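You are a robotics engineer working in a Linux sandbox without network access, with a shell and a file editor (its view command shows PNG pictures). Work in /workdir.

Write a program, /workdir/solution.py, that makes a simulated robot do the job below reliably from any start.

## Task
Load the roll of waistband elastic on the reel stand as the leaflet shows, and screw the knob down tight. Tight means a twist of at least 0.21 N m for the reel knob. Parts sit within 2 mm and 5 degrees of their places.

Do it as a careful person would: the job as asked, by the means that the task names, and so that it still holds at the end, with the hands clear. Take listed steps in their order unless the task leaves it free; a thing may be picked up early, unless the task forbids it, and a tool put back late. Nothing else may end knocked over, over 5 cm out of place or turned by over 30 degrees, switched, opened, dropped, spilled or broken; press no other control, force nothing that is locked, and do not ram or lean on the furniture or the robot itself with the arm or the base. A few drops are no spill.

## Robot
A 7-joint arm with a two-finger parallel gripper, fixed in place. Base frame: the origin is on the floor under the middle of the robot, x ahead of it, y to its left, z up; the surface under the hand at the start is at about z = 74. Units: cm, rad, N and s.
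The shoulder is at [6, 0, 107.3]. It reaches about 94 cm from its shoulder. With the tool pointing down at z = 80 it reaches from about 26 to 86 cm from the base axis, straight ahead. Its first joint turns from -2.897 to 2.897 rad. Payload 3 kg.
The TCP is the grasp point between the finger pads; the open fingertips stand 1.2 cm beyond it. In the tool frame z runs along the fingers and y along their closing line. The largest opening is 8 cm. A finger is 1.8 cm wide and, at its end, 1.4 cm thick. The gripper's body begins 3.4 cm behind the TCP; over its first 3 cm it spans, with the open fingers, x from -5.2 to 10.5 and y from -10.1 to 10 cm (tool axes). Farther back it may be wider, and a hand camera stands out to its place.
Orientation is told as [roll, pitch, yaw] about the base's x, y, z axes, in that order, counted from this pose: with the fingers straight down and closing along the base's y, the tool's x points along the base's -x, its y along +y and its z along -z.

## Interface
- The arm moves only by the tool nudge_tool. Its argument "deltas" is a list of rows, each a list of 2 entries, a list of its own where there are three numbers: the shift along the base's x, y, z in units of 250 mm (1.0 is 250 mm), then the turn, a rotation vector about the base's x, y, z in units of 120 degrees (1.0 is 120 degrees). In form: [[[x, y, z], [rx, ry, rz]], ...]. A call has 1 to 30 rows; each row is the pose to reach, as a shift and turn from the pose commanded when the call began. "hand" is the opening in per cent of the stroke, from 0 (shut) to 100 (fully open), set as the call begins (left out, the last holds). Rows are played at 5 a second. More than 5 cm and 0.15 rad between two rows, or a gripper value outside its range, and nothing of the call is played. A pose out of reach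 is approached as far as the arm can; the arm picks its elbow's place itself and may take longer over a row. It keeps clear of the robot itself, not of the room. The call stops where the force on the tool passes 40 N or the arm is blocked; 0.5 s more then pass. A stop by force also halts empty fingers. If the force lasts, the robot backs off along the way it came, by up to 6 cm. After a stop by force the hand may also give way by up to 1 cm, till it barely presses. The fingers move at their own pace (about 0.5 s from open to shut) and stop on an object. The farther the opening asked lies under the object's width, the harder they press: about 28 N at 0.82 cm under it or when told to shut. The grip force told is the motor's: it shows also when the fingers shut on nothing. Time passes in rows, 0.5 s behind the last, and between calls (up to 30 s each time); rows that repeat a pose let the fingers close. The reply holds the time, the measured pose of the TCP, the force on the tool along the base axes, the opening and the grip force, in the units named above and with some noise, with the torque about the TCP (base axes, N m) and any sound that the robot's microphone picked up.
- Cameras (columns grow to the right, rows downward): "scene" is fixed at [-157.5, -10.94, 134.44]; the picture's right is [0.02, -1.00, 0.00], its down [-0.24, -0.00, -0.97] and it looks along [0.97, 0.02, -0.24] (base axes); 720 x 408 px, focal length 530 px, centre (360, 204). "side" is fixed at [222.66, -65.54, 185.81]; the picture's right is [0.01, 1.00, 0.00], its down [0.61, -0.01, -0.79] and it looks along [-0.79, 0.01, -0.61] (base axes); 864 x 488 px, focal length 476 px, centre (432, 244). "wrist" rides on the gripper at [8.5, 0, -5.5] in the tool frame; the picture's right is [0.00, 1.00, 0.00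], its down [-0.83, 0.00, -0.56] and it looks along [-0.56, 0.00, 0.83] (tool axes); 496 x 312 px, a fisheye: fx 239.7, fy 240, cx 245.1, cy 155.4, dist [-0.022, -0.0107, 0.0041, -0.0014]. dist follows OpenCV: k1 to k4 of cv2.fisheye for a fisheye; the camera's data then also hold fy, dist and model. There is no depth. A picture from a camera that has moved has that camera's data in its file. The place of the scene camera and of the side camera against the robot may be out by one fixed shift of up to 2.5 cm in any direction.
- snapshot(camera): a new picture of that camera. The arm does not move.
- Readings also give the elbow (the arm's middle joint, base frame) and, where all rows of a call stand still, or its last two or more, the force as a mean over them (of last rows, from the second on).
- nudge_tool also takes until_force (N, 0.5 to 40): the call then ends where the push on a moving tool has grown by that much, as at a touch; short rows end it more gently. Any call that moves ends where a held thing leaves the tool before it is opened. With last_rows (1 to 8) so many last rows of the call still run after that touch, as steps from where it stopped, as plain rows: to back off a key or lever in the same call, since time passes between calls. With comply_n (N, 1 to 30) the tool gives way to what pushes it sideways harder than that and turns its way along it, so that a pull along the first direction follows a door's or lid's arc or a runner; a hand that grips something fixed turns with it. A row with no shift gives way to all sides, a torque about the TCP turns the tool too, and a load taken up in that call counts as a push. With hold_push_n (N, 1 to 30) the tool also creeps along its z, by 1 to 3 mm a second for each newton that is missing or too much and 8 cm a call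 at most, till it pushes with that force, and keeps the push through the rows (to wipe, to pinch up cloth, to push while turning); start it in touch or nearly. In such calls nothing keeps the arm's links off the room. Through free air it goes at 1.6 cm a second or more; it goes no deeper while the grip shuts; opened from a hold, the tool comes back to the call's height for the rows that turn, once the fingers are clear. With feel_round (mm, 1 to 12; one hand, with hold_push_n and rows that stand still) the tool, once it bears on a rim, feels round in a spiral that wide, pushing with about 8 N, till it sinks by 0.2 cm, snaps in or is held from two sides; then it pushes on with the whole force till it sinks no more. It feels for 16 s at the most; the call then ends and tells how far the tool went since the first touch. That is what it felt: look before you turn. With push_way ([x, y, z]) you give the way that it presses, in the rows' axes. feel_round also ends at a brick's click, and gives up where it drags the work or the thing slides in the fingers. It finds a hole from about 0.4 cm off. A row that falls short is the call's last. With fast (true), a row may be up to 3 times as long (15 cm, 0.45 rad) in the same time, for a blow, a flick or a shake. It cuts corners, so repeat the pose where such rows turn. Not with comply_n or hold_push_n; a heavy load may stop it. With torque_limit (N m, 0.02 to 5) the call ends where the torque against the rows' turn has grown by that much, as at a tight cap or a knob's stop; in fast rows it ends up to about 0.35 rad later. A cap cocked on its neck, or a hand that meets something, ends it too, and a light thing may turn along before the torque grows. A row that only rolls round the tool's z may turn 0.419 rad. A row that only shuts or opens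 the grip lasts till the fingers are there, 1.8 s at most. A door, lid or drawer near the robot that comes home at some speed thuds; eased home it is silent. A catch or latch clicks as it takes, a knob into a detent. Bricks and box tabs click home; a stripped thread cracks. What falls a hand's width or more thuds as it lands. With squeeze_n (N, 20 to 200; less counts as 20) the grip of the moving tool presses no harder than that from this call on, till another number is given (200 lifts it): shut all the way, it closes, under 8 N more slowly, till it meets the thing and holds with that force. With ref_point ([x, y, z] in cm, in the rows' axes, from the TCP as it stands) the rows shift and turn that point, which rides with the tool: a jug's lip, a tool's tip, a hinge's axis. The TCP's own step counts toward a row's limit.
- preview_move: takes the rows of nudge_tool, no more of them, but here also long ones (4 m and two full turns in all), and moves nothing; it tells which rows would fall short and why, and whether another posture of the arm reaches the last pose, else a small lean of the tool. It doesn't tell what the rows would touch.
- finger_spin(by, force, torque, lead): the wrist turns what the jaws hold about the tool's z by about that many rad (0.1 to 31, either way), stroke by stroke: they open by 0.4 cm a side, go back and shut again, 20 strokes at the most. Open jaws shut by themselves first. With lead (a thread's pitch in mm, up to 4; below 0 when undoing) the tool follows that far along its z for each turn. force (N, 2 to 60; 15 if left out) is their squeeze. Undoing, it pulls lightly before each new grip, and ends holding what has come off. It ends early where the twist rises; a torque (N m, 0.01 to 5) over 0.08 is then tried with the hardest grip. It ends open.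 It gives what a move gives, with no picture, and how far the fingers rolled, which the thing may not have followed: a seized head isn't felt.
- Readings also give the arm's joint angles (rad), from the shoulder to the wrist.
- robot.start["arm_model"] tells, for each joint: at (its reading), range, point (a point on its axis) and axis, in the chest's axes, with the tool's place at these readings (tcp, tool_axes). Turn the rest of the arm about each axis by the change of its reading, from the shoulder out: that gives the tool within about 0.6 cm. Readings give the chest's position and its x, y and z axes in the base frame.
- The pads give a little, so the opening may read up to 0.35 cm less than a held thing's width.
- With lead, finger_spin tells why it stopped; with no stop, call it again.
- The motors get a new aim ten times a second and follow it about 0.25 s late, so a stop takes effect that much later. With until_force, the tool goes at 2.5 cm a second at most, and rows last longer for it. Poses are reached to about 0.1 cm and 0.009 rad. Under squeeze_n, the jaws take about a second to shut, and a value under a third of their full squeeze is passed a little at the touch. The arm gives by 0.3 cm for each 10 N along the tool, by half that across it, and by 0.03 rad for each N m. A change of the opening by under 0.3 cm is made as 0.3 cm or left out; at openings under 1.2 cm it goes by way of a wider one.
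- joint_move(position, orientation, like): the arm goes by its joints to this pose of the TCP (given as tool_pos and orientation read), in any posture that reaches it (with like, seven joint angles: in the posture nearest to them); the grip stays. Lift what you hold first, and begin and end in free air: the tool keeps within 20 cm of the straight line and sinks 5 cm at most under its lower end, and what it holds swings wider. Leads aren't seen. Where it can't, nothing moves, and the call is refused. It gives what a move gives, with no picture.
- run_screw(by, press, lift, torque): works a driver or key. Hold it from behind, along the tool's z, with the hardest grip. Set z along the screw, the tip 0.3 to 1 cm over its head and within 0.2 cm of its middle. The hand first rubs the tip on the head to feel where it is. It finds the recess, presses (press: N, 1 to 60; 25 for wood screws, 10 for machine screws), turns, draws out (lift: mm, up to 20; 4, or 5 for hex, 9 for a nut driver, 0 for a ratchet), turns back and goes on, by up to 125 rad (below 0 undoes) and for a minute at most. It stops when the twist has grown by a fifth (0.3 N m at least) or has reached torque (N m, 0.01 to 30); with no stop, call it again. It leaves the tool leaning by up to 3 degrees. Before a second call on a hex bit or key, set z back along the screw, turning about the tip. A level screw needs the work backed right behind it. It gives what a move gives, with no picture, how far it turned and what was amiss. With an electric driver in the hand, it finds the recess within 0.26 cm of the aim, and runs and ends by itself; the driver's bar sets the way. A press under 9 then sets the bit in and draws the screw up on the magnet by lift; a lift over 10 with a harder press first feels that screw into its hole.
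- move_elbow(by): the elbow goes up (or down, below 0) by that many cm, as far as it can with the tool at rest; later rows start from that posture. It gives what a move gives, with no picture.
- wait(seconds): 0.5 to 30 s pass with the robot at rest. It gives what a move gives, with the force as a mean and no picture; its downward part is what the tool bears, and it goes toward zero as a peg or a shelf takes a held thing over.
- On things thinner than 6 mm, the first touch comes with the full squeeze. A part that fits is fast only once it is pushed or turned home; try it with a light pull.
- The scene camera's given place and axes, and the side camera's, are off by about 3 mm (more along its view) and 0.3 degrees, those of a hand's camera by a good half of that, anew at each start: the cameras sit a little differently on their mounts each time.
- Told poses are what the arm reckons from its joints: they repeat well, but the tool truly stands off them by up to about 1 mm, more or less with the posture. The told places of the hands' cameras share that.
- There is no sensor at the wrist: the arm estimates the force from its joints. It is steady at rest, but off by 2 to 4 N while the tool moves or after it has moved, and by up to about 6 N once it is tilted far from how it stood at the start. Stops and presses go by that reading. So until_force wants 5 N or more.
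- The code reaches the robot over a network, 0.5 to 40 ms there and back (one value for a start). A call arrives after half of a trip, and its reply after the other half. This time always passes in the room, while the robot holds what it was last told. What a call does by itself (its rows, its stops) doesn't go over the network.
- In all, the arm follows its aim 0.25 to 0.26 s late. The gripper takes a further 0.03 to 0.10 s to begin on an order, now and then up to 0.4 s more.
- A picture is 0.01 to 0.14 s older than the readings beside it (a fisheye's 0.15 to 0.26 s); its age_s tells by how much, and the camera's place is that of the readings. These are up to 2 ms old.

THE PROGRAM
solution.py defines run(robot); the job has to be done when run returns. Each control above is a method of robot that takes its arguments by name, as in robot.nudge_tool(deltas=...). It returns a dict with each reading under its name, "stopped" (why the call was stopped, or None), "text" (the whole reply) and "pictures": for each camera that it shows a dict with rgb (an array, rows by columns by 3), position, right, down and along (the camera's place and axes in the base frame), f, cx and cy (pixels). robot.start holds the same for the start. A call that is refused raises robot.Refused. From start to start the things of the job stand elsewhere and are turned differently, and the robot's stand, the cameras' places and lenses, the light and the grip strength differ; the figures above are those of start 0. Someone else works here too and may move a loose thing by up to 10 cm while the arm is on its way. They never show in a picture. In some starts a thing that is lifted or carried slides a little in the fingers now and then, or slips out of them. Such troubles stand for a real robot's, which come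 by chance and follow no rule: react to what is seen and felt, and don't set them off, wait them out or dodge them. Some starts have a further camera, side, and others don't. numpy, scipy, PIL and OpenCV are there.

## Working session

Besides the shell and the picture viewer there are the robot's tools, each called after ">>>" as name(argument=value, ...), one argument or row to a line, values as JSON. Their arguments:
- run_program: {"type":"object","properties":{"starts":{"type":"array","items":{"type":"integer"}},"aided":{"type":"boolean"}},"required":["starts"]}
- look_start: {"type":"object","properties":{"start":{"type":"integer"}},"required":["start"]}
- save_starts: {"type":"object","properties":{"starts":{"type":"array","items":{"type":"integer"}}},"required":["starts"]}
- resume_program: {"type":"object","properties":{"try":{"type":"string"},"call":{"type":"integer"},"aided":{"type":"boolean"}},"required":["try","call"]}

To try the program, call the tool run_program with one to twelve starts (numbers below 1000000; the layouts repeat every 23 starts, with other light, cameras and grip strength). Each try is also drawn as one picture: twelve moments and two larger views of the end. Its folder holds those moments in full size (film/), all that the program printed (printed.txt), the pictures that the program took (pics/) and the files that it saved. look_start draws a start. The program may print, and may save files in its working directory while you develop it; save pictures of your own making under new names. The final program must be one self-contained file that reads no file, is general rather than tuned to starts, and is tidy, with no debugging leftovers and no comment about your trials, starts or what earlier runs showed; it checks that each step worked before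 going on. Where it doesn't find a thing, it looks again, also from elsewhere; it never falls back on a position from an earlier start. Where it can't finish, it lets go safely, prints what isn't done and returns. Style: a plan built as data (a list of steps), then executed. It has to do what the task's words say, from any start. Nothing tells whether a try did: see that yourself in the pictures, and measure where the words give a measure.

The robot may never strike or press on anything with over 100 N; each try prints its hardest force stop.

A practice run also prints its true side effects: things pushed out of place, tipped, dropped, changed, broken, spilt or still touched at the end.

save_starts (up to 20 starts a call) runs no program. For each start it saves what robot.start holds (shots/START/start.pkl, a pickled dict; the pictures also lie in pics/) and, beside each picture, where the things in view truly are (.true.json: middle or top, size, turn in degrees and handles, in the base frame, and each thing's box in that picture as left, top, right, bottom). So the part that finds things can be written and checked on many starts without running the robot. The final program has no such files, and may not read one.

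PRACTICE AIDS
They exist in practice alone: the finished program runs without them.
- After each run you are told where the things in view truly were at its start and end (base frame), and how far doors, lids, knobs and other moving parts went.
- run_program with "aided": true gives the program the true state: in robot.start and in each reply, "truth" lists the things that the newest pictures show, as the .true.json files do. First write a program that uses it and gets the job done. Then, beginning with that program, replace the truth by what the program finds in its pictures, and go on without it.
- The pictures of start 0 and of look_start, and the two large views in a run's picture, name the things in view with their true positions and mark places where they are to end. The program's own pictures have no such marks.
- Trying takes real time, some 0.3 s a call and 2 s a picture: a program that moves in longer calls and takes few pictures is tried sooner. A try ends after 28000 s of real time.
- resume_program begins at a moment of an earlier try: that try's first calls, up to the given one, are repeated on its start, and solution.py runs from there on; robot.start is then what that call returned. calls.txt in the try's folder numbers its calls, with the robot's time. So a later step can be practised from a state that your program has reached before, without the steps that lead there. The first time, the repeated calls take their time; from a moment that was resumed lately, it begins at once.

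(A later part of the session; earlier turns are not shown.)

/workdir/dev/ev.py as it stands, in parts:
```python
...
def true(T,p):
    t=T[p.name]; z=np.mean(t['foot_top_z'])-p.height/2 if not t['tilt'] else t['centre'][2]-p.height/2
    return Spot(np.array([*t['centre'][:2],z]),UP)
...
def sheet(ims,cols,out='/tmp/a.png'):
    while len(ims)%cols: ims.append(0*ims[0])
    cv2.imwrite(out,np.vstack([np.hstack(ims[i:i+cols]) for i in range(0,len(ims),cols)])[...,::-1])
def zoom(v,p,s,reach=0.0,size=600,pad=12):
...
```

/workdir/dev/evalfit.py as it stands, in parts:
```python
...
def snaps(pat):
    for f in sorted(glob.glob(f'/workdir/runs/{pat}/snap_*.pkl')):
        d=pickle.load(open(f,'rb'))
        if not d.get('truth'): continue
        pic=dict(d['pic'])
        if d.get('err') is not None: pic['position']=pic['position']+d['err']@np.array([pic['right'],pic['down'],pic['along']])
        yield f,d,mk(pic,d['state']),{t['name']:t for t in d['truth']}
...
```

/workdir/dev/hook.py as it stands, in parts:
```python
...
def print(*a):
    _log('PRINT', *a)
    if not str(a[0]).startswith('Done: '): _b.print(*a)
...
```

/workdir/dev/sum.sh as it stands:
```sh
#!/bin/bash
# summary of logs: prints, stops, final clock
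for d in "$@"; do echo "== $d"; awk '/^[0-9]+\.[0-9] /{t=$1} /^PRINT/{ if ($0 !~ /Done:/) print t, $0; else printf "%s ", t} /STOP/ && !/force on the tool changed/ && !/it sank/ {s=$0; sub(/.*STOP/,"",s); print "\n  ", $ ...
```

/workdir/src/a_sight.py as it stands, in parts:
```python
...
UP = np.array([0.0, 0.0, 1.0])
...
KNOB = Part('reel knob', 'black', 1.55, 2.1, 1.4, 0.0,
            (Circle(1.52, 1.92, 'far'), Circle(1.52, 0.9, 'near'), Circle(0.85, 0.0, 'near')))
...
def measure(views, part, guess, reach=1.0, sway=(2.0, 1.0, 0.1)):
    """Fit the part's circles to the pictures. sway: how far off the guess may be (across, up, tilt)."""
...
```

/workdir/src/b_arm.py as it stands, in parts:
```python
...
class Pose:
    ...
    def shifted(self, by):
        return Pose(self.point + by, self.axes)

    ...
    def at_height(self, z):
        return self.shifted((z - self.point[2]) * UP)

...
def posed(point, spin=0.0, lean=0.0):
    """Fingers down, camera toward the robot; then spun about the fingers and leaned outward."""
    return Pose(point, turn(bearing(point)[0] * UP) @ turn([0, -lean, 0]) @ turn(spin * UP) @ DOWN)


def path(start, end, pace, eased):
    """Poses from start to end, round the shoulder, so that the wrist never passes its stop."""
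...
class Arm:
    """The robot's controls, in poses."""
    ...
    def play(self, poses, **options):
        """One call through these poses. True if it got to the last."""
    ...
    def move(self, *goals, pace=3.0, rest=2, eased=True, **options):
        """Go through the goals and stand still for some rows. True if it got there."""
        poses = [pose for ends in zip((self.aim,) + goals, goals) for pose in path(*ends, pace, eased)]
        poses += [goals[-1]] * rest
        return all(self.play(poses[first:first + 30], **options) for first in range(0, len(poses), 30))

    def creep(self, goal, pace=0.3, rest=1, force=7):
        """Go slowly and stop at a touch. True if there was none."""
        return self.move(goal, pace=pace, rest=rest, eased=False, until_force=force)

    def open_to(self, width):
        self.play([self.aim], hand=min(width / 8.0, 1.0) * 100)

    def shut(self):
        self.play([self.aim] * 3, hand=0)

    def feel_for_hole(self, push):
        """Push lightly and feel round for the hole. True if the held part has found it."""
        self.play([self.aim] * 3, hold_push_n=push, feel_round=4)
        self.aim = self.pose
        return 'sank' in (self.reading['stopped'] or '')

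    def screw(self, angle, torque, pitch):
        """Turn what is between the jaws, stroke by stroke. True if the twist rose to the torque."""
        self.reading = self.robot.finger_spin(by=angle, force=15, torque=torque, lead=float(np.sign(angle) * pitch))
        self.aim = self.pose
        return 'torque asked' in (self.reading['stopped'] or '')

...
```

```bash
cd /workdir && dev/sum.sh runs/011_*; for s in 59 5; do echo; awk '/lower<start_knob/{f=1} f' runs/011_start$s/log.txt | grep -v "track_stand\|^snap" | cut -c1-250 | sed -E 's/; the commanded.*//'; done
```

```text
== runs/011_start5
2.5 19.0 23.2 47.5 
   58.6 carry<bring_over_stand<mount STOP  stopped in row 8: the held thing left the tool; the commanded pose is
58.6 PRINT Trying again: the reel core is not in the jaws.
82.2 110.7 134.5 
   347.5 screw<fasten<carry_out STOP  the twist at the wrist rose to the torque asked for {'fingers rolled'
348.2 353.3 PRINT Stopped: the knob is not down on the reel. Not done: take the hand clear and check the reel.

== runs/011_start59
3.2 19.6 23.5 
   34.0 carry<bring_over_stand<mount STOP  stopped in row 6: the held thing left the tool; the commanded pose is
34.0 PRINT Trying again: the lower flange is not in the jaws.
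60.9 82.8 110.0 
   122.9 carry<bring_over_stand<mount STOP  stopped in row 8: the held thing left the tool; the commanded pose is
122.9 PRINT Trying again: the upper flange is not in the jaws.
146.3 
   390.4 screw<fasten<carry_out STOP  the twist at the wrist rose to the torque asked for {'fingers rolled'
391.1 397.9 

168.1 creep<lower<start_knob 6 {'until_force': 7} [64.85, -40.25, 84.4] [-0.002, -0.017, -1.915] F [2.5, 1.7, -0.2] Mz 0.2 gap 3.06 STOP stopped in row 4: the force on the tool changed by as much as was asked
      TRUE reel knob [64.8, -40.4, 83.7] tilt 0 yaw -35.0 [82.6, 84.7] in hand [-0.15  0.    0.7 ]
185.3 feel_for_hole<start_knob<fasten 3 {'hold_push_n': 5, 'feel_round': 4} [64.79, -40.19, 84.38] [-0.005, -0.011, -1.885] F [8.1, -5.0, -3.2] Mz 0.12 gap 3.06  {'the tool went since the first touch': [-0.07, 0.05, -0.02]}
186.4 carry<start_knob<fasten 3 {} [64.54, -39.99, 85.46] [-0.011, -0.009, -1.885] F [1.0, 0.3, 1.3] Mz 0.21 gap 3.06  
      TRUE reel stand [64.3, -40.0, 78.4] tilt 0 yaw -167.0 [74.0, 82.8] 
      TRUE lower flange [64.2, -40.0, 78.3] tilt 0 yaw -103.0 [77.0, 79.6] 
      TRUE reel core [64.2, -39.9, 78.5] tilt 0 yaw -77.0 [77.3, 79.8] 
      TRUE elastic roll [64.2, -40.0, 78.5] tilt 0 yaw -48.0 [77.3, 79.8] 
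      TRUE upper flange [64.2, -40.0, 80.8] tilt 0 yaw -106.0 [79.8, 81.9] 
      TRUE reel knob [64.5, -40.1, 84.7] tilt 0 yaw -33.0 [83.7, 85.8] in hand [-0.11  0.    0.76]
   fit reel knob <genexpr> 1 [ 64.56 -39.96  83.61] tilt [ 0.49 -0.66] q 0.76 moved [ 0.03 -0.01 -0.06] err [ 0.07  0.13 -0.09]
   fit reel knob <genexpr> 1 [ 64.56 -39.96  83.61] tilt [ 0.49 -0.66] q 0.76 moved [ 0.03 -0.01 -0.06] err [ 0.07  0.13 -0.09]
187.8 carry<line_up<start_knob 3 {} [64.54, -40.0, 86.54] [-0.012, -0.007, -1.885] F [0.0, 1.2, -1.4] Mz 0.16 gap 3.06  
      TRUE reel knob [64.5, -40.1, 85.9] tilt 0 yaw -33.0 [84.8, 86.9] in hand [-0.1   0.    0.64]
192.2 carry<find_stand<line_up 19 {} [69.29, -22.88, 91.86] [0.0, 0.001, -0.344] F [1.6, 0.2, -0.4] Mz 0.09 gap 3.06  
      TRUE reel knob [69.3, -23.0, 91.2] tilt 1 yaw 55.0 [90.1, 92.3] in hand [-0.05 -0.11  0.66]
   fit upper flange sight 1 [ 64.33 -39.83  79.67] tilt [0.02 0.51] q 1.00 moved [ 0.06 -0.19 -0.13] err [ 0.13  0.18 -0.13]
196.6 carry<line_up<start_knob 19 {} [64.29, -39.8, 85.48] [0.0, -0.017, -1.904] F [3.1, 1.1, 0.6] Mz 0.2 gap 3.06  
      TRUE reel knob [64.2, -39.9, 84.8] tilt 1 yaw -34.0 [83.7, 85.9] in hand [-0.11 -0.05  0.68]
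   fit reel knob <genexpr> 1 [ 64.32 -39.78  83.68] tilt [ 0.03 -0.03] q 0.82 moved [-0.    0.01  0.05] err [ 0.12  0.12 -0.07]
   fit reel knob <genexpr> 1 [ 64.32 -39.78  83.68] tilt [ 0.03 -0.03] q 0.82 moved [-0.    0.01  0.05] err [ 0.12  0.12 -0.07]
197.9 carry<line_up<start_knob 3 {} [64.29, -39.91, 84.92] [0.0, -0.016, -1.904] F [-0.2, -0.6, -0.6] Mz 0.16 gap 3.06  
      TRUE reel knob [64.2, -40.0, 84.2] tilt 1 yaw -34.0 [83.1, 85.3] in hand [-0.1  -0.06  0.72]
   fit reel knob <genexpr> 1 [ 64.33 -39.88  83.12] tilt [ 0.01 -0.07] q 0.70 moved [0.01 0.   0.01] err [ 0.13  0.12 -0.03]
   fit reel knob <genexpr> 1 [ 64.33 -39.88  83.12] tilt [ 0.01 -0.07] q 0.69 moved [0.01 0.   0.01] err [ 0.13  0.12 -0.03]
199.3 creep<lower<start_knob 6 {'until_force': 7} [64.32, -39.89, 84.45] [0.002, -0.016, -1.904] F [1.3, 0.2, 1.0] Mz 0.09 gap 3.06 STOP stopped in row 4: the force on the tool changed by as much as was asked
      TRUE reel knob [64.3, -40.0, 83.7] tilt 0 yaw -34.0 [82.6, 84.7] in hand [-0.1   0.02  0.75]
216.5 feel_for_hole<start_knob<fasten 3 {'hold_push_n': 5, 'feel_round': 4} [64.31, -39.88, 84.43] [0.0, -0.017, -1.913] F [7.8, -3.1, 4.8] Mz 0.24 gap 3.06  {'the tool went since the first touch': [0.0, 0.01, -0.02]}
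217.6 carry<start_knob<fasten 3 {} [63.99, -39.66, 85.11] [-0.005, -0.016, -1.913] F [1.4, 1.0, -1.0] Mz 0.17 gap 3.06  
      TRUE reel stand [63.9, -39.8, 78.4] tilt 0 yaw -167.0 [74.0, 82.8] 
      TRUE lower flange [63.9, -39.8, 78.3] tilt 0 yaw -104.0 [77.0, 79.6] 
      TRUE reel core [63.9, -39.7, 78.5] tilt 0 yaw -77.0 [77.3, 79.8] 
      TRUE elastic roll [63.8, -39.7, 78.5] tilt 0 yaw -48.0 [77.3, 79.8] 
      TRUE upper flange [63.9, -39.8, 80.8] tilt 0 yaw -106.0 [79.8, 81.9] 
      TRUE reel knob [63.9, -39.8, 84.4] tilt 0 yaw -35.0 [83.3, 85.4] in hand [-0.15 -0.03  0.71]
   fit reel knob <genexpr> 1 [ 64.03 -39.62  83.21] tilt [ 0.28 -0.16] q 0.66 moved [ 0.01  0.01 -0.1 ] err [ 0.14  0.18 -0.09]
   fit reel knob <genexpr> 1 [ 64.03 -39.62  83.21] tilt [ 0.28 -0.16] q 0.66 moved [ 0.01  0.01 -0.1 ] err [ 0.14  0.18 -0.09]
218.9 carry<line_up<start_knob 3 {} [63.92, -39.68, 85.12] [-0.003, -0.016, -1.904] F [1.0, 0.9, -0.7] Mz 0.13 gap 3.06  
   fit reel knob <genexpr> 1 [ 63.96 -39.63  83.27] tilt [ 0.17 -0.12] q 0.69 moved [-0.01  0.01  0.05] err [ 0.06  0.16 -0.03]
   fit reel knob <genexpr> 1 [ 63.95 -39.63  83.27] tilt [ 0.18 -0.12] q 0.69 moved [-0.01  0.01  0.04] err [ 0.06  0.16 -0.03]
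220.8 creep<lower<start_knob 6 {'until_force': 7} [63.96, -39.65, 84.44] [0.002, -0.023, -1.904] F [1.8, 1.3, 0.0] Mz 0.19 gap 3.06 STOP stopped in row 6: the force on the tool changed by as much as was asked
      TRUE reel knob [63.9, -39.8, 83.7] tilt 0 yaw -34.0 [82.6, 84.7] in hand [-0.14 -0.01  0.74]
223.6 feel_for_hole<start_knob<fasten 3 {'hold_push_n': 5, 'feel_round': 4} [63.96, -39.66, 84.44] [-0.002, -0.019, -1.904] F [1.8, 2.2, -0.2] Mz 0.2 gap 3.06 STOP stopped in row 3: it sank and bears again, or is held from two sides
239.4 screw<start_knob<fasten 0 {'by': 3.14, 'force': 15, 'torque': 0.3, 'lead': 1.25} [63.95, -39.75, 84.39] [-0.012, -0.019, -1.902] F [1.6, -0.1, -1.1] Mz 0.0 gap 4.77  {'fingers rolled': 3.142, 'strokes': 2}
240.2 open_to<fasten<carry_out 1 {'hand': 59.38} [63.95, -39.75, 84.39] [-0.012, -0.019, -1.902] F [1.6, 0.0, -1.1] Mz -0.01 gap 4.77  
   fit reel knob <genexpr> 1 [ 63.95 -39.61  82.27] tilt [ 0.   -0.01] q 0.39 moved [-0.01  0.02  0.43] err [ 0.05  0.19 -0.33]
   fit reel knob <genexpr> 1 [ 63.99 -39.63  82.48] tilt [0. 0.] q 0.67 moved [ 0.04 -0.   -0.05] err [ 0.09  0.17 -0.12]
241.4 creep<fasten<carry_out 2 {'until_force': 7} [63.93, -39.63, 84.29] [0.002, -0.005, -1.903] F [-0.5, 1.5, -0.6] Mz 0.07 gap 4.77  
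302.0 screw<fasten<carry_out 0 {'by': 31.0, 'force': 15, 'torque': 0.3, 'lead': 1.25} [63.97, -39.7, 83.9] [-0.005, -0.007, -2.793] F [-0.9, -0.3, -1.5] Mz 0.1 gap 4.77  {'fingers rolled': 16.581, 'strokes': 6}
      TRUE reel knob [63.9, -39.8, 83.3] tilt 0 yaw -85.0 [82.3, 84.4] 
302.8 open_to<fasten<carry_out 1 {'hand': 59.38} [63.97, -39.7, 83.9] [-0.005, -0.007, -2.793] F [-0.9, -0.4, -1.5] Mz 0.11 gap 4.77  
   fit reel knob <genexpr> 1 [ 63.99 -39.66  82.13] tilt [0.01 0.01] q 0.78 moved [0.02 0.   0.3 ] err [ 0.09  0.14 -0.17]
   fit reel knob <genexpr> 1 [ 63.99 -39.66  82.13] tilt [0.01 0.01] q 0.78 moved [ 0.03  0.   -0.4 ] err [ 0.09  0.14 -0.17]
303.9 creep<fasten<carry_out 2 {'until_force': 7} [63.94, -39.6, 83.93] [-0.004, 0.001, -2.792] F [0.8, 0.8, -1.8] Mz 0.06 gap 4.77  
364.6 screw<fasten<carry_out 0 {'by': 31.0, 'force': 15, 'torque': 0.3, 'lead': 1.25} [63.99, -39.71, 83.51] [-0.011, 0.0, -2.789] F [0.1, 0.4, 1.1] Mz 0.18 gap 4.77  {'fingers rolled': 15.708, 'strokes': 6}
      TRUE reel knob [63.9, -39.8, 83.0] tilt 0 yaw 95.0 [81.9, 84.0] 
365.3 open_to<fasten<carry_out 1 {'hand': 59.38} [63.98, -39.71, 83.51] [-0.011, 0.0, -2.789] F [0.1, 0.4, 1.1] Mz 0.19 gap 4.77  
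   fit reel knob <genexpr> 1 [ 63.99 -39.67  81.84] tilt [0.02 0.02] q 0.85 moved [0.05 0.01 0.  ] err [ 0.09  0.13 -0.06]
   fit reel knob <genexpr> 1 [ 63.94 -39.66  82.4 ] tilt [-0.  0.] q 0.11 moved [-0.    0.01 -0.13] err [0.04 0.14 0.5 ]
366.5 creep<fasten<carry_out 2 {'until_force': 7} [63.97, -39.61, 83.68] [-0.002, -0.003, -2.789] F [2.0, -0.6, -1.8] Mz 0.18 gap 4.77  
390.4 screw<fasten<carry_out 0 {'by': 31.0, 'force': 15, 'torque': 0.3, 'lead': 1.25} [63.95, -39.68, 83.62] [-0.001, 0.0, -1.278] F [2.3, 0.1, 0.8] Mz 0.21 gap 4.77 STOP the twist at the wrist rose to the torque asked for {'fingers rolled': 2.356, '
391.1 open_to<fasten<carry_out 1 {'hand': 59.38} [63.95, -39.68, 83.61] [-0.001, 0.0, -1.278] F [2.4, 0.1, 0.9] Mz 0.21 gap 4.77  
   fit reel knob <genexpr> 1 [ 63.98 -39.58  81.81] tilt [-0.01  0.02] q 0.84 moved [ 0.05  0.03 -0.02] err [ 0.08  0.22 -0.09]
   fit reel knob <genexpr> 1 [ 63.93 -39.61  82.53] tilt [0. 0.] q 0.00 moved [0. 0. 0.] err [0.03 0.19 0.63]
PRINT Done: screw the knob down tight.
392.7 travel<withdraw<carry_out 4 {} [63.94, -39.67, 88.75] [-0.001, 0.0, -1.278] F [1.1, 0.3, -1.8] Mz 0.02 gap 4.77  
395.2 travel<withdraw<carry_out 10 {'hand': 100} [63.96, -39.67, 88.77] [-0.005, 0.0, -0.602] F [2.5, 0.1, -1.6] Mz 0.09 gap 7.96  
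   fit reel knob <genexpr> 1 [ 63.93 -39.58  81.83] tilt [ 0. -0.] q 0.70 moved [ 0.01  0.02 -0.  ] err [ 0.03  0.22 -0.07]
   fit reel knob <genexpr> 1 [ 63.92 -39.6   82.53] tilt [0. 0.] q 0.00 moved [0. 0. 0.] err [0.02 0.2  0.63]
397.9 retire<withdraw<carry_out 10 {} [51.35, -31.04, 104.03] [-0.005, 0.0, -0.602] F [0.8, 2.0, -1.3] Mz 0.14 gap 7.96  
PRINT Done: take the hand clear and check the reel.
camera error [-0.01 -0.01  0.09]

152.1 creep<lower<start_knob 6 {'until_force': 7} [63.56, -24.53, 84.53] [0.0, -0.002, -0.399] F [-0.3, 0.8, -0.5] Mz -0.07 gap 3.06 STOP stopped in row 4: the force on the tool changed by as much as was asked
      TRUE reel knob [63.7, -24.6, 83.7] tilt 0 yaw -68.0 [82.6, 84.7] in hand [-0.15 -0.01  0.83]
165.4 feel_for_hole<start_knob<fasten 3 {'hold_push_n': 5, 'feel_round': 4} [63.55, -24.53, 84.53] [-0.002, -0.003, -0.373] F [0.8, 1.1, -0.1] Mz -0.1 gap 3.04 STOP stopped in row 3: it sank and bears again, or is held from two sides
182.0 screw<start_knob<fasten 0 {'by': 3.14, 'force': 15, 'torque': 0.3, 'lead': 1.25} [63.65, -24.56, 84.51] [-0.007, -0.009, -0.381] F [-1.6, 0.7, -0.2] Mz -0.06 gap 4.76  {'fingers rolled': 3.142, 'strokes': 3}
182.8 open_to<fasten<carry_out 1 {'hand': 59.38} [63.65, -24.56, 84.51] [-0.007, -0.009, -0.381] F [-1.6, 0.6, -0.1] Mz -0.05 gap 4.76  
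   fit reel knob <genexpr> 1 [ 63.63 -24.47  82.29] tilt [-0. -0.] q 0.25 moved [-0.01  0.01  0.43] err [-0.07  0.13 -0.31]
   fit reel knob <genexpr> 1 [ 63.64 -24.46  82.51] tilt [-0.  0.] q 0.86 moved [-0.01  0.02 -0.05] err [-0.06  0.14 -0.09]
183.9 creep<fasten<carry_out 2 {'until_force': 7} [63.63, -24.47, 84.3] [0.0, -0.003, -0.381] F [-1.0, 1.8, 0.5] Mz -0.06 gap 4.76  
246.5 screw<fasten<carry_out 0 {'by': 31.0, 'force': 15, 'torque': 0.3, 'lead': 1.25} [63.67, -24.56, 84.16] [0.009, -0.002, -2.662] F [0.3, 1.8, -0.5] Mz -0.05 gap 4.76  {'fingers rolled': 17.977, 'strokes': 7}
      TRUE reel knob [63.7, -24.6, 83.3] tilt 0 yaw 163.0 [82.2, 84.3] 
247.2 open_to<fasten<carry_out 1 {'hand': 59.38} [63.67, -24.56, 84.15] [0.009, -0.002, -2.662] F [0.4, 1.7, -0.4] Mz -0.04 gap 4.76  
   fit reel knob <genexpr> 1 [ 63.65 -24.51  82.19] tilt [ 0. -0.] q 0.76 moved [ 0.03 -0.01  0.33] err [-0.05  0.09 -0.01]
   fit reel knob <genexpr> 1 [ 63.65 -24.51  82.19] tilt [-0.   -0.01] q 0.76 moved [ 0.03 -0.   -0.37] err [-0.05  0.09 -0.01]
248.3 creep<fasten<carry_out 2 {'until_force': 7} [63.62, -24.5, 83.99] [0.0, 0.002, -2.664] F [-1.4, 1.3, -1.0] Mz -0.01 gap 4.76  
309.0 screw<fasten<carry_out 0 {'by': 31.0, 'force': 15, 'torque': 0.3, 'lead': 1.25} [63.68, -24.57, 83.83] [-0.005, -0.005, -2.667] F [-0.7, 1.3, 0.4] Mz -0.03 gap 4.76  {'fingers rolled': 15.708, 'strokes': 6}
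      TRUE reel knob [63.7, -24.6, 83.0] tilt 0 yaw -18.0 [81.9, 84.0] 
309.7 open_to<fasten<carry_out 1 {'hand': 59.38} [63.68, -24.57, 83.84] [-0.005, -0.003, -2.667] F [-0.6, 1.2, 0.5] Mz -0.03 gap 4.76  
   fit reel knob <genexpr> 1 [ 63.65 -24.49  81.89] tilt [0. 0.] q 0.85 moved [ 0.02 -0.    0.03] err [-0.05  0.11 -0.01]
   fit reel knob <genexpr> 1 [ 63.61 -24.46  82.48] tilt [-0.  0.] q 0.15 moved [-0.02  0.02 -0.08] err [-0.09  0.14  0.58]
310.8 creep<fasten<carry_out 2 {'until_force': 7} [63.58, -24.44, 83.68] [-0.001, 0.004, -2.667] F [0.1, 0.4, 1.4] Mz -0.03 gap 4.76  
347.5 screw<fasten<carry_out 0 {'by': 31.0, 'force': 15, 'torque': 0.3, 'lead': 1.25} [63.64, -24.57, 83.78] [0.0, 0.002, -0.578] F [0.8, 1.6, -0.8] Mz -0.08 gap 4.78 STOP the twist at the wrist rose to the torque asked for {'fingers rolled': 5.236, 
348.2 open_to<fasten<carry_out 1 {'hand': 59.38} [63.64, -24.57, 83.78] [0.0, 0.002, -0.578] F [0.7, 1.7, -0.8] Mz -0.09 gap 4.78  
   fit reel knob <genexpr> 1 [ 63.59 -24.46  81.8 ] tilt [-0.01 -0.  ] q 0.78 moved [-0.02  0.01 -0.06] err [-0.12  0.14 -0.1 ]
   fit reel knob <genexpr> 1 [ 63.62 -24.46  82.39] tilt [-0.01  0.  ] q 0.16 moved [ 0.01  0.01 -0.17] err [-0.08  0.14  0.49]
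PRINT Done: screw the knob down tight.
349.8 travel<withdraw<carry_out 4 {} [63.59, -24.58, 88.81] [0.0, 0.002, -0.578] F [0.0, 0.2, 0.7] Mz -0.02 gap 4.78  
351.1 travel<withdraw<carry_out 4 {'hand': 100} [63.64, -24.54, 88.79] [0.0, 0.002, -0.407] F [0.8, 0.3, 1.4] Mz 0.05 gap 7.98  
   fit reel knob <genexpr> 1 [ 63.61 -24.45  81.83] tilt [ 0. -0.] q 0.35 moved [-0.    0.   -0.04] err [-0.09  0.15 -0.07]
   fit reel knob <genexpr> 1 [ 63.61 -24.45  82.56] tilt [0. 0.] q 0.00 moved [0. 0. 0.] err [-0.09  0.15  0.66]
353.3 retire<withdraw<carry_out 8 {} [56.64, -21.53, 103.98] [0.002, 0.002, -0.407] F [0.2, 0.5, -0.1] Mz -0.1 gap 7.98  
PRINT Stopped: the knob is not down on the reel. Not done: take the hand clear and check the reel.
354.0 open_to<free_hand<give_up 1 {'hand': 100.0} [56.65, -21.54, 103.97] [0.002, 0.002, -0.407] F [0.1, 0.2, -0.1] Mz -0.1 gap 7.98  
355.1 give_up<<module><_run_code 3 {} [56.65, -21.54, 103.97] [0.002, 0.002, -0.407] F [0.1, 0.4, -0.2] Mz -0.09 gap 7.98  
356.2 retire<give_up<<module> 3 {} [56.64, -21.54, 103.97] [0.002, 0.002, -0.407] F [0.2, 0.4, 0.0] Mz -0.1 gap 7.98  
camera error [-0.01  0.08 -0.18]
```

View /workdir/runs/011_start59/film.png

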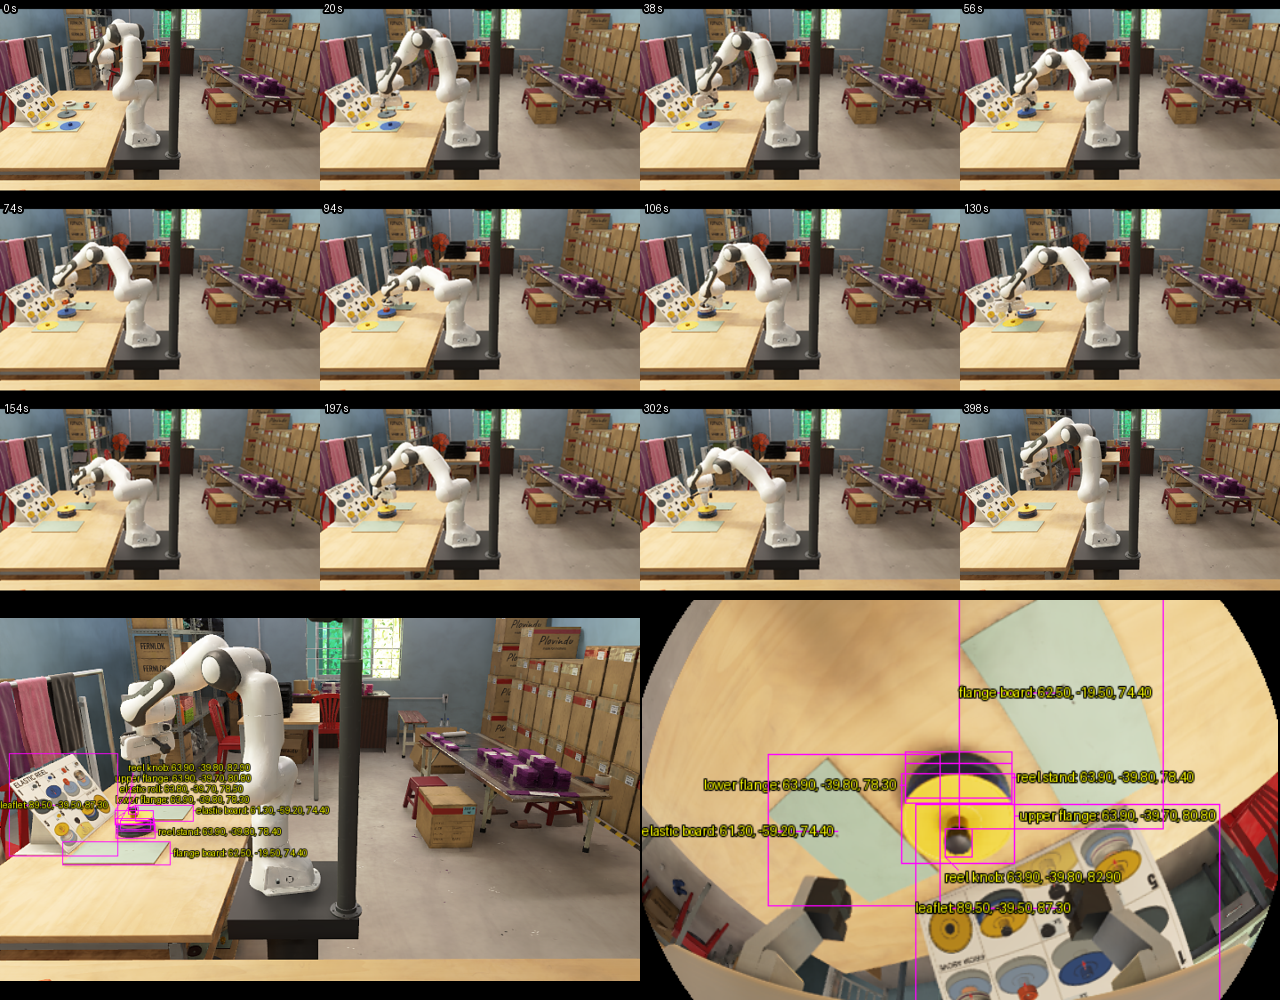

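```bash
cd /workdir && cat > /tmp/z1.py <<'E'
import sys; sys.path.insert(0,'/workdir/dev')
from evalfit import *
ims=[]
for r in ('011_start5','011_start59'):
    S=list(snaps(r))
    for f,d,v,T in S[-2:]:
        t=true(T,KNOB); s=measure([v],KNOB,t,0.3,(.1,.2,.003)); print(f,s.foot-t.foot,s.quality)
        ims.append(zoom(v,KNOB,s,size=400))
f,d,v,T=[x for x in snaps('011_start5') if 'close_look' in x[1]['who']][1]
# rectify the leaflet from the end view
best=None
for f,d,v,T in list(snaps('011_start5'))[:2]:
    if 'leaflet' in T: best=(v,T['leaflet'])
sheet(ims,4)
print(best[1] if best else None)
E
python3 /tmp/z1.py; ls runs/011_start5/film runs/011_start5/pics | head -30; grep -n "finger_spin" runs/011_start5/calls.txt; grep -n " 15[01]\.[0-9] s\| 14[89]\.[0-9] s\| 31[01]\.[0-9] s" runs/011_start5/calls.txt
```

```text
/workdir/runs/011_start5/snap_046.pkl [-0.10358052  0.12196094 -0.11095955] 0.7708718622187145
/workdir/runs/011_start5/snap_047.pkl [-0.04711784  0.11573138 -0.14245249] 0.6654709339102538
/workdir/runs/011_start59/snap_057.pkl [ 0.09135507  0.19149894 -0.11035702] 0.8363698942835374
/workdir/runs/011_start59/snap_058.pkl [ 0.09167731  0.16230864 -0.15000832] 0.6612904548696269
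{'name': 'leaflet', 'centre': [89.5, -24.5, 87.3], 'size': [42.0, 19.3, 26.5], 'yaw': -90.0, 'tilt': 0, 'foot_top_z': [74.0, 100.5]}
runs/011_start5/film:
00_0s.png
01_19s.png
02_32s.png
03_50s.png
04_60s.png
05_79s.png
06_92s.png
07_116s.png
08_131s.png
09_165s.png
10_247s.png
11_356s.png

runs/011_start5/pics:
000_scene.json
000_scene.png
000_side.json
000_side.png
000_wrist.json
000_wrist.png
002_wrist.json
002_wrist.png
005_wrist.json
005_wrist.png
007_wrist.json
007_wrist.png
010_wrist.json
010_wrist.png
013_wrist.json
108:108 182.0 s finger_spin
112:112 246.5 s finger_spin
116:116 309.0 s finger_spin
120:120 347.5 s finger_spin
102:102 149.4 s nudge_tool
103:103 149.4 s snapshot
104:104 150.6 s nudge_tool
105:105 150.6 s snapshot
119:119 310.8 s nudge_tool
```

View /tmp/a.png

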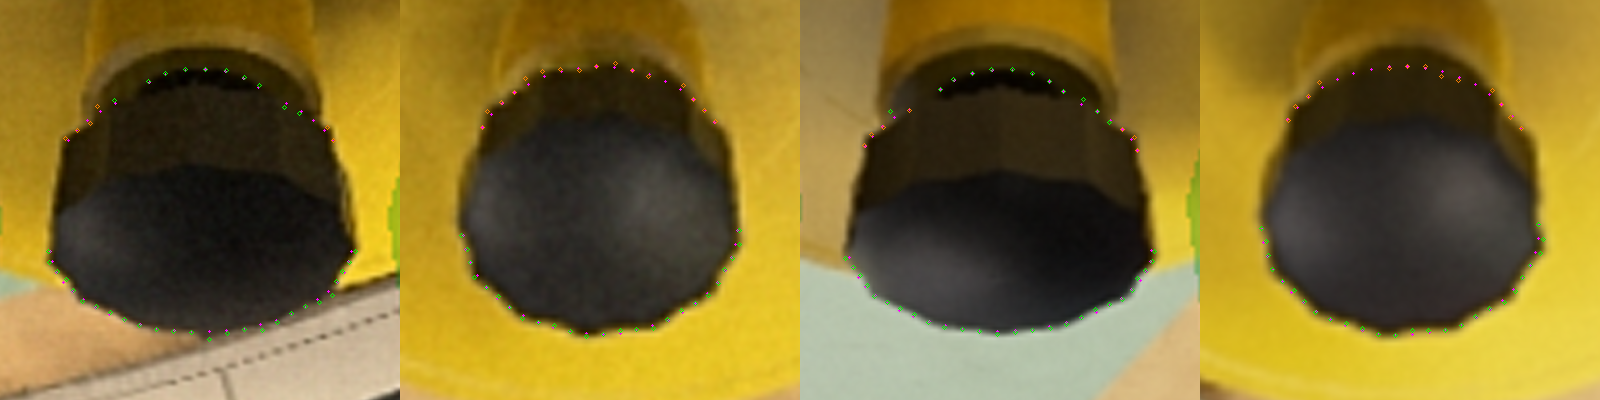

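```bash
cd /workdir && cat > /tmp/expA.py <<'E'


def run(robot):
    arm = Arm(robot)
    def show(tag):
        T = {}
        for cam in ('wrist', 'scene'):
            T.update({t['name']: t for t in robot.snapshot(camera=cam).get('truth') or []})
        r = arm.reading
        print(tag, 'rolled', r.get('fingers rolled'), 'strokes', r.get('strokes'), 't', r['clock'], 'stop', r['stopped'], 'Mz', r['torque'][2],
              [(n[-5:], T[n]['yaw'], T[n]['centre'], T[n]['foot_top_z'][0]) for n in ('reel knob', 'reel stand', 'upper flange') if n in T], flush=True)
        return r
    show('begin')
    for by, torque in ((8.0, 0.07), (1.5, 0.15), (1.5, 0.21), (1.5, 0.3), (1.5, 0.3), (1.5, 0.4), (1.5, 0.55), (1.5, 0.8), (1.5, 1.2)):
        arm.screw(by, torque, 1.25)
        r = show(f'torque {torque}')
        if torque in (0.3, 1.2): print('   ', [l for l in r['text'].splitlines() if not l.startswith(('truth', 'joint', 'chest', 'elbow', ' '))][:16])
E
cat src/a_sight.py src/b_arm.py /tmp/expA.py > solution.py
```

```text
(no output)
```

>>> resume_program(
  try="011_start5",
  call=119,
  aided=true,
)

```text
start 5: the program ran to its end; ended at 440 s after 29 calls; force stops 0; side effects: none; picture: runs/012_start5/film.png
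truly, at the start (base frame, cm): reel stand middle [63.7, -24.6, 78.4], turned -84.0 degrees; lower flange middle [50.4, -2.8, 76.1], turned -72.0 degrees; reel core middle [53.5, -41.0, 76.0], turned -90.0 degrees; elastic roll middle [69.5, -46.6, 76.0], turned -68.0 degrees; upper flange middle [70.5, -4.5, 75.8], turned -90.0 degrees; reel knob middle [53.5, -49.0, 75.8], turned -90.0 degrees; elastic board middle [61.0, -44.5, 74.4], turned -90.0 degrees
truly, at the end (base frame, cm): reel stand middle [63.4, -24.7, 78.4], turned -90.0 degrees; lower flange middle [63.5, -24.7, 78.3], turned -96.0 degrees; reel core middle [63.5, -24.8, 78.5], turned -74.0 degrees; elastic roll middle [63.5, -24.7, 78.5], turned -59.0 degrees; upper flange middle [63.4, -24.7, 80.8], turned -115.0 degrees; reel knob middle [63.4, -24.7, 82.9], turned -119.0 degrees; elastic board middle [61.0, -44.5, 74.4], turned -90.0 degrees; flange board middle [62.5, -4.5, 74.4], turned -90.0 degrees; leaflet middle [89.5, -24.5, 87.3], turned -90.0 degrees
'lange', -109.0, [63.7, -24.6, 80.8], 79.8)]
torque 0.21 rolled 0.0 strokes 2 t 357.1 stop the twist at the wrist rose to the torque asked for Mz -0.04 [(' knob', -82.0, [63.7, -24.6, 82.9], 81.9), ('stand', -84.0, [63.7, -24.6, 78.4], 74.0), ('lange', -109.0, [63.7, -24.6, 80.8], 79.8)]
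torque 0.3 rolled 0.017 strokes 2 t 369.2 stop the twist at the wrist rose to the torque asked for Mz 0.03 [(' knob', -87.0, [63.7, -24.6, 82.9], 81.9), ('stand', -84.0, [63.7, -24.6, 78.4], 74.0), ('lange', -109.0, [63.7, -24.6, 80.8], 79.8)]
    ['clock: 369.2', 'tool_pos: [63.64, -24.57, 83.77]', 'orientation: [0.002, 0.0, 0.316]', 'force: [-0.2, 1.6, -0.1]', 'mean force: [-0.37, 1.29, -0.05]', 'torque: [-0.09, 0.03, 0.03]', 'finger_gap: 4.76', 'grasp_force: 0.1', 'fingers rolled: 0.017', 'strokes: 2', 'stopped: the twist at the wrist rose to the torque asked for']
torque 0.3 rolled 0.017 strokes 2 t 380.8 stop the twist at the wrist rose to the torque asked for Mz -0.11 [(' knob', -90.0, [63.7, -24.6, 82.9], 81.9), ('stand', -84.0, [63.7, -24.6, 78.4], 74.0), ('lange', -109.0, [63.7, -24.6, 80.8], 79.8)]
    ['clock: 380.8', 'tool_pos: [63.65, -24.57, 83.77]', 'orientation: [0.002, 0.0, 0.263]', 'force: [-0.2, 0.2, 0.3]', 'mean force: [-0.3, 0.57, 0.04]', 'torque: [0.06, 0.06, -0.11]', 'finger_gap: 4.76', 'grasp_force: 0.2', 'fingers rolled: 0.017', 'strokes: 2', 'stopped: the twist at the wrist rose to the torque asked for']
torque 0.4 rolled 1.501 strokes 2 t 389.1 stop None Mz -0.02 [(' knob', -111.0, [63.7, -24.6, 82.9], 81.9), ('stand', -85.0, [63.7, -24.6, 78.4], 74.0), ('lange', -110.0, [63.7, -24.6, 80.8], 79.8)]
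torque 0.55 rolled 1.501 strokes 2 t 405.3 stop None Mz 0.02 [(' knob', -113.0, [63.6, -24.6, 82.9], 81.9), ('stand', -86.0, [63.6, -24.6, 78.4], 74.0), ('lange', -111.0, [63.7, -24.6, 80.8], 79.8)]
torque 0.8 rolled 1.501 strokes 2 t 420.0 stop None Mz -0.01 [(' knob', -118.0, [63.5, -24.7, 82.9], 81.9), ('stand', -89.0, [63.5, -24.7, 78.4], 74.0), ('lange', -114.0, [63.5, -24.7, 80.8], 79.8)]
torque 1.2 rolled 1.501 strokes 2 t 440.5 stop None Mz -0.06 [(' knob', -119.0, [63.4, -24.7, 82.9], 81.9), ('stand', -90.0, [63.4, -24.7, 78.4], 74.0), ('lange', -115.0, [63.4, -24.7, 80.8], 79.8)]
    ['clock: 440.5', 'tool_pos: [63.47, -24.6, 84.04]', 'orientation: [-0.003, 0.0, -1.967]', 'force: [0.0, 1.5, -1.1]', 'mean force: [-0.92, 0.58, -1.3]', 'torque: [-0.14, 0.08, -0.06]', 'finger_gap: 4.82', 'grasp_force: 0.2', 'fingers rolled: 1.501', 'strokes: 2']
```

```bash
cd /workdir && head -4 runs/012_start5/printed.txt | cut -c1-300
```

```text
begin rolled None strokes None t 310.8 stop None Mz -0.03 [(' knob', -18.0, [63.7, -24.6, 83.0], 81.9), ('stand', -84.0, [63.7, -24.6, 78.4], 74.0), ('lange', -109.0, [63.7, -24.6, 80.8], 79.8)]
torque 0.07 rolled 0.559 strokes 2 t 333.8 stop the twist at the wrist rose to the torque asked for Mz -0.04 [(' knob', -63.0, [63.7, -24.6, 82.9], 81.9), ('stand', -84.0, [63.7, -24.6, 78.4], 74.0), ('lange', -109.0, [63.7, -24.6, 80.8], 79.8)]
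torque 0.15 rolled 0.175 strokes 2 t 345.7 stop the twist at the wrist rose to the torque asked for Mz -0.1 [(' knob', -81.0, [63.7, -24.6, 82.9], 81.9), ('stand', -84.0, [63.7, -24.6, 78.4], 74.0), ('lange', -109.0, [63.7, -24.6, 80.8], 79.8)]
torque 0.21 rolled 0.0 strokes 2 t 357.1 stop the twist at the wrist rose to the torque asked for Mz -0.04 [(' knob', -82.0, [63.7, -24.6, 82.9], 81.9), ('stand', -84.0, [63.7, -24.6, 78.4], 74.0), ('lange', -109.0, [63.7, -24.6, 80.8], 79.8)]
```

```bash
cd /workdir && cat > /tmp/expA.py <<'E'


def run(robot):
    arm = Arm(robot)
    def show(tag):
        T = {t['name']: t for t in robot.snapshot(camera='wrist').get('truth') or []}
        r = arm.reading
        print(tag, 'yaw %.1f' % np.degrees(r['orientation'][2]), 'Mz', r['torque'][2], 'gap', r['finger_gap'], 'grip', r['grasp_force'], r['stopped'] or '', r.get('sound', ''),
              [(n[-4:], T[n]['yaw']) for n in ('reel knob', 'upper flange') if n in T], flush=True)
    p = np.array([63.63, -24.55, 83.75])
    arm.move(posed(p, 0.6), hand=60)
    show('open')
    arm.shut()
    show('shut')
    for k in range(1, 27):
        step = 0.15 * min(k, 4) + 0.06 * max(k - 4, 0)
        arm.play([posed(p, 0.6 - step)] * 2)
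        arm.aim = posed(p, 0.6 - step)
        show('step %d' % k)
    arm.open_to(4.8)
    show('opened')
E
cat src/a_sight.py src/b_arm.py /tmp/expA.py > solution.py
```

```text
(no output)
```

>>> resume_program(
  try="011_start5",
  call=119,
  aided=true,
)

```text
start 5: the program ran to its end; ended at 348 s after 59 calls; force stops 0; side effects: none; picture: runs/013_start5/film.png
truly, at the start (base frame, cm): reel stand middle [63.7, -24.6, 78.4], turned -84.0 degrees; lower flange middle [50.4, -2.8, 76.1], turned -72.0 degrees; reel core middle [53.5, -41.0, 76.0], turned -90.0 degrees; elastic roll middle [69.5, -46.6, 76.0], turned -68.0 degrees; upper flange middle [70.5, -4.5, 75.8], turned -90.0 degrees; reel knob middle [53.5, -49.0, 75.8], turned -90.0 degrees; elastic board middle [61.0, -44.5, 74.4], turned -90.0 degrees
truly, at the end (base frame, cm): reel stand middle [63.7, -24.7, 78.4], turned -89.0 degrees; lower flange middle [63.7, -24.7, 78.3], turned -95.0 degrees; upper flange middle [63.7, -24.7, 80.8], turned -114.0 degrees; reel knob middle [63.7, -24.7, 82.9], turned -110.0 degrees; elastic board middle [61.0, -44.5, 74.4], turned -90.0 degrees; flange board middle [62.5, -4.5, 74.4], turned -90.0 degrees; leaflet middle [89.5, -24.5, 87.3], turned -90.0 degrees
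open yaw 11.5 Mz -0.09 gap 4.76 grip 0.1   [('knob', -18.0), ('ange', -109.0)]
shut yaw 11.5 Mz -0.08 gap 3.14 grip 24.1   [('knob', -18.0), ('ange', -109.0)]
step 1 yaw 2.8 Mz -0.13 gap 3.14 grip 23.4   [('knob', -26.0), ('ange', -109.0)]
step 2 yaw -5.7 Mz -0.1 gap 3.14 grip 22.5   [('knob', -35.0), ('ange', -109.0)]
step 3 yaw -14.6 Mz -0.05 gap 3.14 grip 22.6   [('knob', -44.0), ('ange', -109.0)]
step 4 yaw -23.1 Mz -0.01 gap 3.14 grip 23.1   [('knob', -52.0), ('ange', -109.0)]
step 5 yaw -26.5 Mz -0.14 gap 3.14 grip 23.1   [('knob', -56.0), ('ange', -109.0)]
step 6 yaw -29.8 Mz 0.03 gap 3.14 grip 22.3   [('knob', -59.0), ('ange', -109.0)]
step 7 yaw -33.3 Mz 0.02 gap 3.14 grip 22.8   [('knob', -62.0), ('ange', -109.0)]
step 8 yaw -36.6 Mz 0.04 gap 3.14 grip 23.0   [('knob', -65.0), ('ange', -109.0)]
step 9 yaw -39.9 Mz 0.17 gap 3.14 grip 24.1   [('knob', -69.0), ('ange', -109.0)]
step 10 yaw -43.3 Mz 0.1 gap 3.14 grip 23.1   [('knob', -72.0), ('ange', -109.0)]
step 11 yaw -46.8 Mz 0.08 gap 3.14 grip 22.9   [('knob', -74.0), ('ange', -109.0)]
step 12 yaw -50.4 Mz -0.11 gap 3.12 grip 22.2   [('knob', -74.0), ('ange', -109.0)]
step 13 yaw -53.6 Mz 0.02 gap 3.08 grip 22.0   [('knob', -74.0), ('ange', -109.0)]
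step 14 yaw -57.3 Mz 0.07 gap 3.06 grip 20.8   [('knob', -74.0), ('ange', -109.0)]
step 15 yaw -60.6 Mz 0.11 gap 3.06 grip 20.8   [('knob', -77.0), ('ange', -109.0)]
step 16 yaw -63.9 Mz 0.17 gap 3.06 grip 20.7   [('knob', -81.0), ('ange', -109.0)]
step 17 yaw -67.3 Mz 0.07 gap 3.06 grip 20.7   [('knob', -84.0), ('ange', -110.0)]
step 18 yaw -70.5 Mz 0.26 gap 3.06 grip 21.0   [('knob', -87.0), ('ange', -110.0)]
step 19 yaw -74.1 Mz 0.27 gap 3.06 grip 21.6   [('knob', -90.0), ('ange', -110.0)]
step 20 yaw -77.5 Mz 0.28 gap 3.06 grip 21.3   [('knob', -93.0), ('ange', -110.0)]
step 21 yaw -81.1 Mz 0.33 gap 3.06 grip 20.5   [('knob', -96.0), ('ange', -110.0)]
step 22 yaw -84.4 Mz 0.4 gap 3.06 grip 20.7   [('knob', -99.0), ('ange', -110.0)]
step 23 yaw -87.8 Mz 0.42 gap 3.06 grip 21.1   [('knob', -102.0), ('ange', -110.0)]
step 24 yaw -91.1 Mz 0.33 gap 3.06 grip 20.9   [('knob', -105.0), ('ange', -110.0)]
step 25 yaw -94.5 Mz 0.25 gap 3.06 grip 21.0   [('knob', -107.0), ('ange', -112.0)]
step 26 yaw -98.0 Mz 0.24 gap 3.08 grip 20.9   [('knob', -110.0), ('ange', -114.0)]
opened yaw -98.8 Mz -0.03 gap 4.76 grip 0.1   [('knob', -110.0), ('ange', -114.0)]
```

```bash
cd /workdir && cat runs/013_start5/printed.txt | cut -c1-200
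```

```text
open yaw 11.5 Mz -0.09 gap 4.76 grip 0.1   [('knob', -18.0), ('ange', -109.0)]
shut yaw 11.5 Mz -0.08 gap 3.14 grip 24.1   [('knob', -18.0), ('ange', -109.0)]
step 1 yaw 2.8 Mz -0.13 gap 3.14 grip 23.4   [('knob', -26.0), ('ange', -109.0)]
step 2 yaw -5.7 Mz -0.1 gap 3.14 grip 22.5   [('knob', -35.0), ('ange', -109.0)]
step 3 yaw -14.6 Mz -0.05 gap 3.14 grip 22.6   [('knob', -44.0), ('ange', -109.0)]
step 4 yaw -23.1 Mz -0.01 gap 3.14 grip 23.1   [('knob', -52.0), ('ange', -109.0)]
step 5 yaw -26.5 Mz -0.14 gap 3.14 grip 23.1   [('knob', -56.0), ('ange', -109.0)]
step 6 yaw -29.8 Mz 0.03 gap 3.14 grip 22.3   [('knob', -59.0), ('ange', -109.0)]
step 7 yaw -33.3 Mz 0.02 gap 3.14 grip 22.8   [('knob', -62.0), ('ange', -109.0)]
step 8 yaw -36.6 Mz 0.04 gap 3.14 grip 23.0   [('knob', -65.0), ('ange', -109.0)]
step 9 yaw -39.9 Mz 0.17 gap 3.14 grip 24.1   [('knob', -69.0), ('ange', -109.0)]
step 10 yaw -43.3 Mz 0.1 gap 3.14 grip 23.1   [('knob', -72.0), ('ange', -109.0)]
step 11 yaw -46.8 Mz 0.08 gap 3.14 grip 22.9   [('knob', -74.0), ('ange', -109.0)]
step 12 yaw -50.4 Mz -0.11 gap 3.12 grip 22.2   [('knob', -74.0), ('ange', -109.0)]
step 13 yaw -53.6 Mz 0.02 gap 3.08 grip 22.0   [('knob', -74.0), ('ange', -109.0)]
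step 14 yaw -57.3 Mz 0.07 gap 3.06 grip 20.8   [('knob', -74.0), ('ange', -109.0)]
step 15 yaw -60.6 Mz 0.11 gap 3.06 grip 20.8   [('knob', -77.0), ('ange', -109.0)]
step 16 yaw -63.9 Mz 0.17 gap 3.06 grip 20.7   [('knob', -81.0), ('ange', -109.0)]
step 17 yaw -67.3 Mz 0.07 gap 3.06 grip 20.7   [('knob', -84.0), ('ange', -110.0)]
step 18 yaw -70.5 Mz 0.26 gap 3.06 grip 21.0   [('knob', -87.0), ('ange', -110.0)]
step 19 yaw -74.1 Mz 0.27 gap 3.06 grip 21.6   [('knob', -90.0), ('ange', -110.0)]
step 20 yaw -77.5 Mz 0.28 gap 3.06 grip 21.3   [('knob', -93.0), ('ange', -110.0)]
step 21 yaw -81.1 Mz 0.33 gap 3.06 grip 20.5   [('knob', -96.0), ('ange', -110.0)]
step 22 yaw -84.4 Mz 0.4 gap 3.06 grip 20.7   [('knob', -99.0), ('ange', -110.0)]
step 23 yaw -87.8 Mz 0.42 gap 3.06 grip 21.1   [('knob', -102.0), ('ange', -110.0)]
step 24 yaw -91.1 Mz 0.33 gap 3.06 grip 20.9   [('knob', -105.0), ('ange', -110.0)]
step 25 yaw -94.5 Mz 0.25 gap 3.06 grip 21.0   [('knob', -107.0), ('ange', -112.0)]
step 26 yaw -98.0 Mz 0.24 gap 3.08 grip 20.9   [('knob', -110.0), ('ange', -114.0)]
opened yaw -98.8 Mz -0.03 gap 4.76 grip 0.1   [('knob', -110.0), ('ange', -114.0)]
```

```bash
cd /workdir && cat > /tmp/expA.py <<'E'


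def run(robot):
    arm = Arm(robot)
    top = arm.pose
    def show(tag):
        T = {t['name']: t for t in robot.snapshot(camera='wrist').get('truth') or []}
        r = arm.reading
        print(tag, r['tool_pos'], 'F', r['force'], (r['stopped'] or '')[:70], r.get('the tool went since the first touch', ''), 't', r['clock'],
              [(n[-4:], T[n]['centre'], T[n]['foot_top_z'][0], T[n]['tilt']) for n in ('reel knob', 'upper flange') if n in T], flush=True)
    show('begin')
    for off in ([0.15, 0, 0], [0.25, 0, 0], [0.35, 0, 0], [0, -0.2, 0], [0, -0.3, 0], [-0.3, 0, 0]):
        here = top.shifted(np.array(off))
        arm.move(here)
        show('over %s' % off)
        arm.creep(here.shifted(-1.2 * UP))
        show('   touch')
        arm.move(arm.aim.at_height(top.point[2]), rest=0)
    here = top.shifted(np.array([0.4, 0, 0]))
    arm.move(here)
    arm.creep(here.shifted(-1.2 * UP))
    show('0.4 touch')
    arm.feel_for_hole(5)
    show('felt')
E
cat src/a_sight.py src/b_arm.py /tmp/expA.py > solution.py
```

```text
(no output)
```

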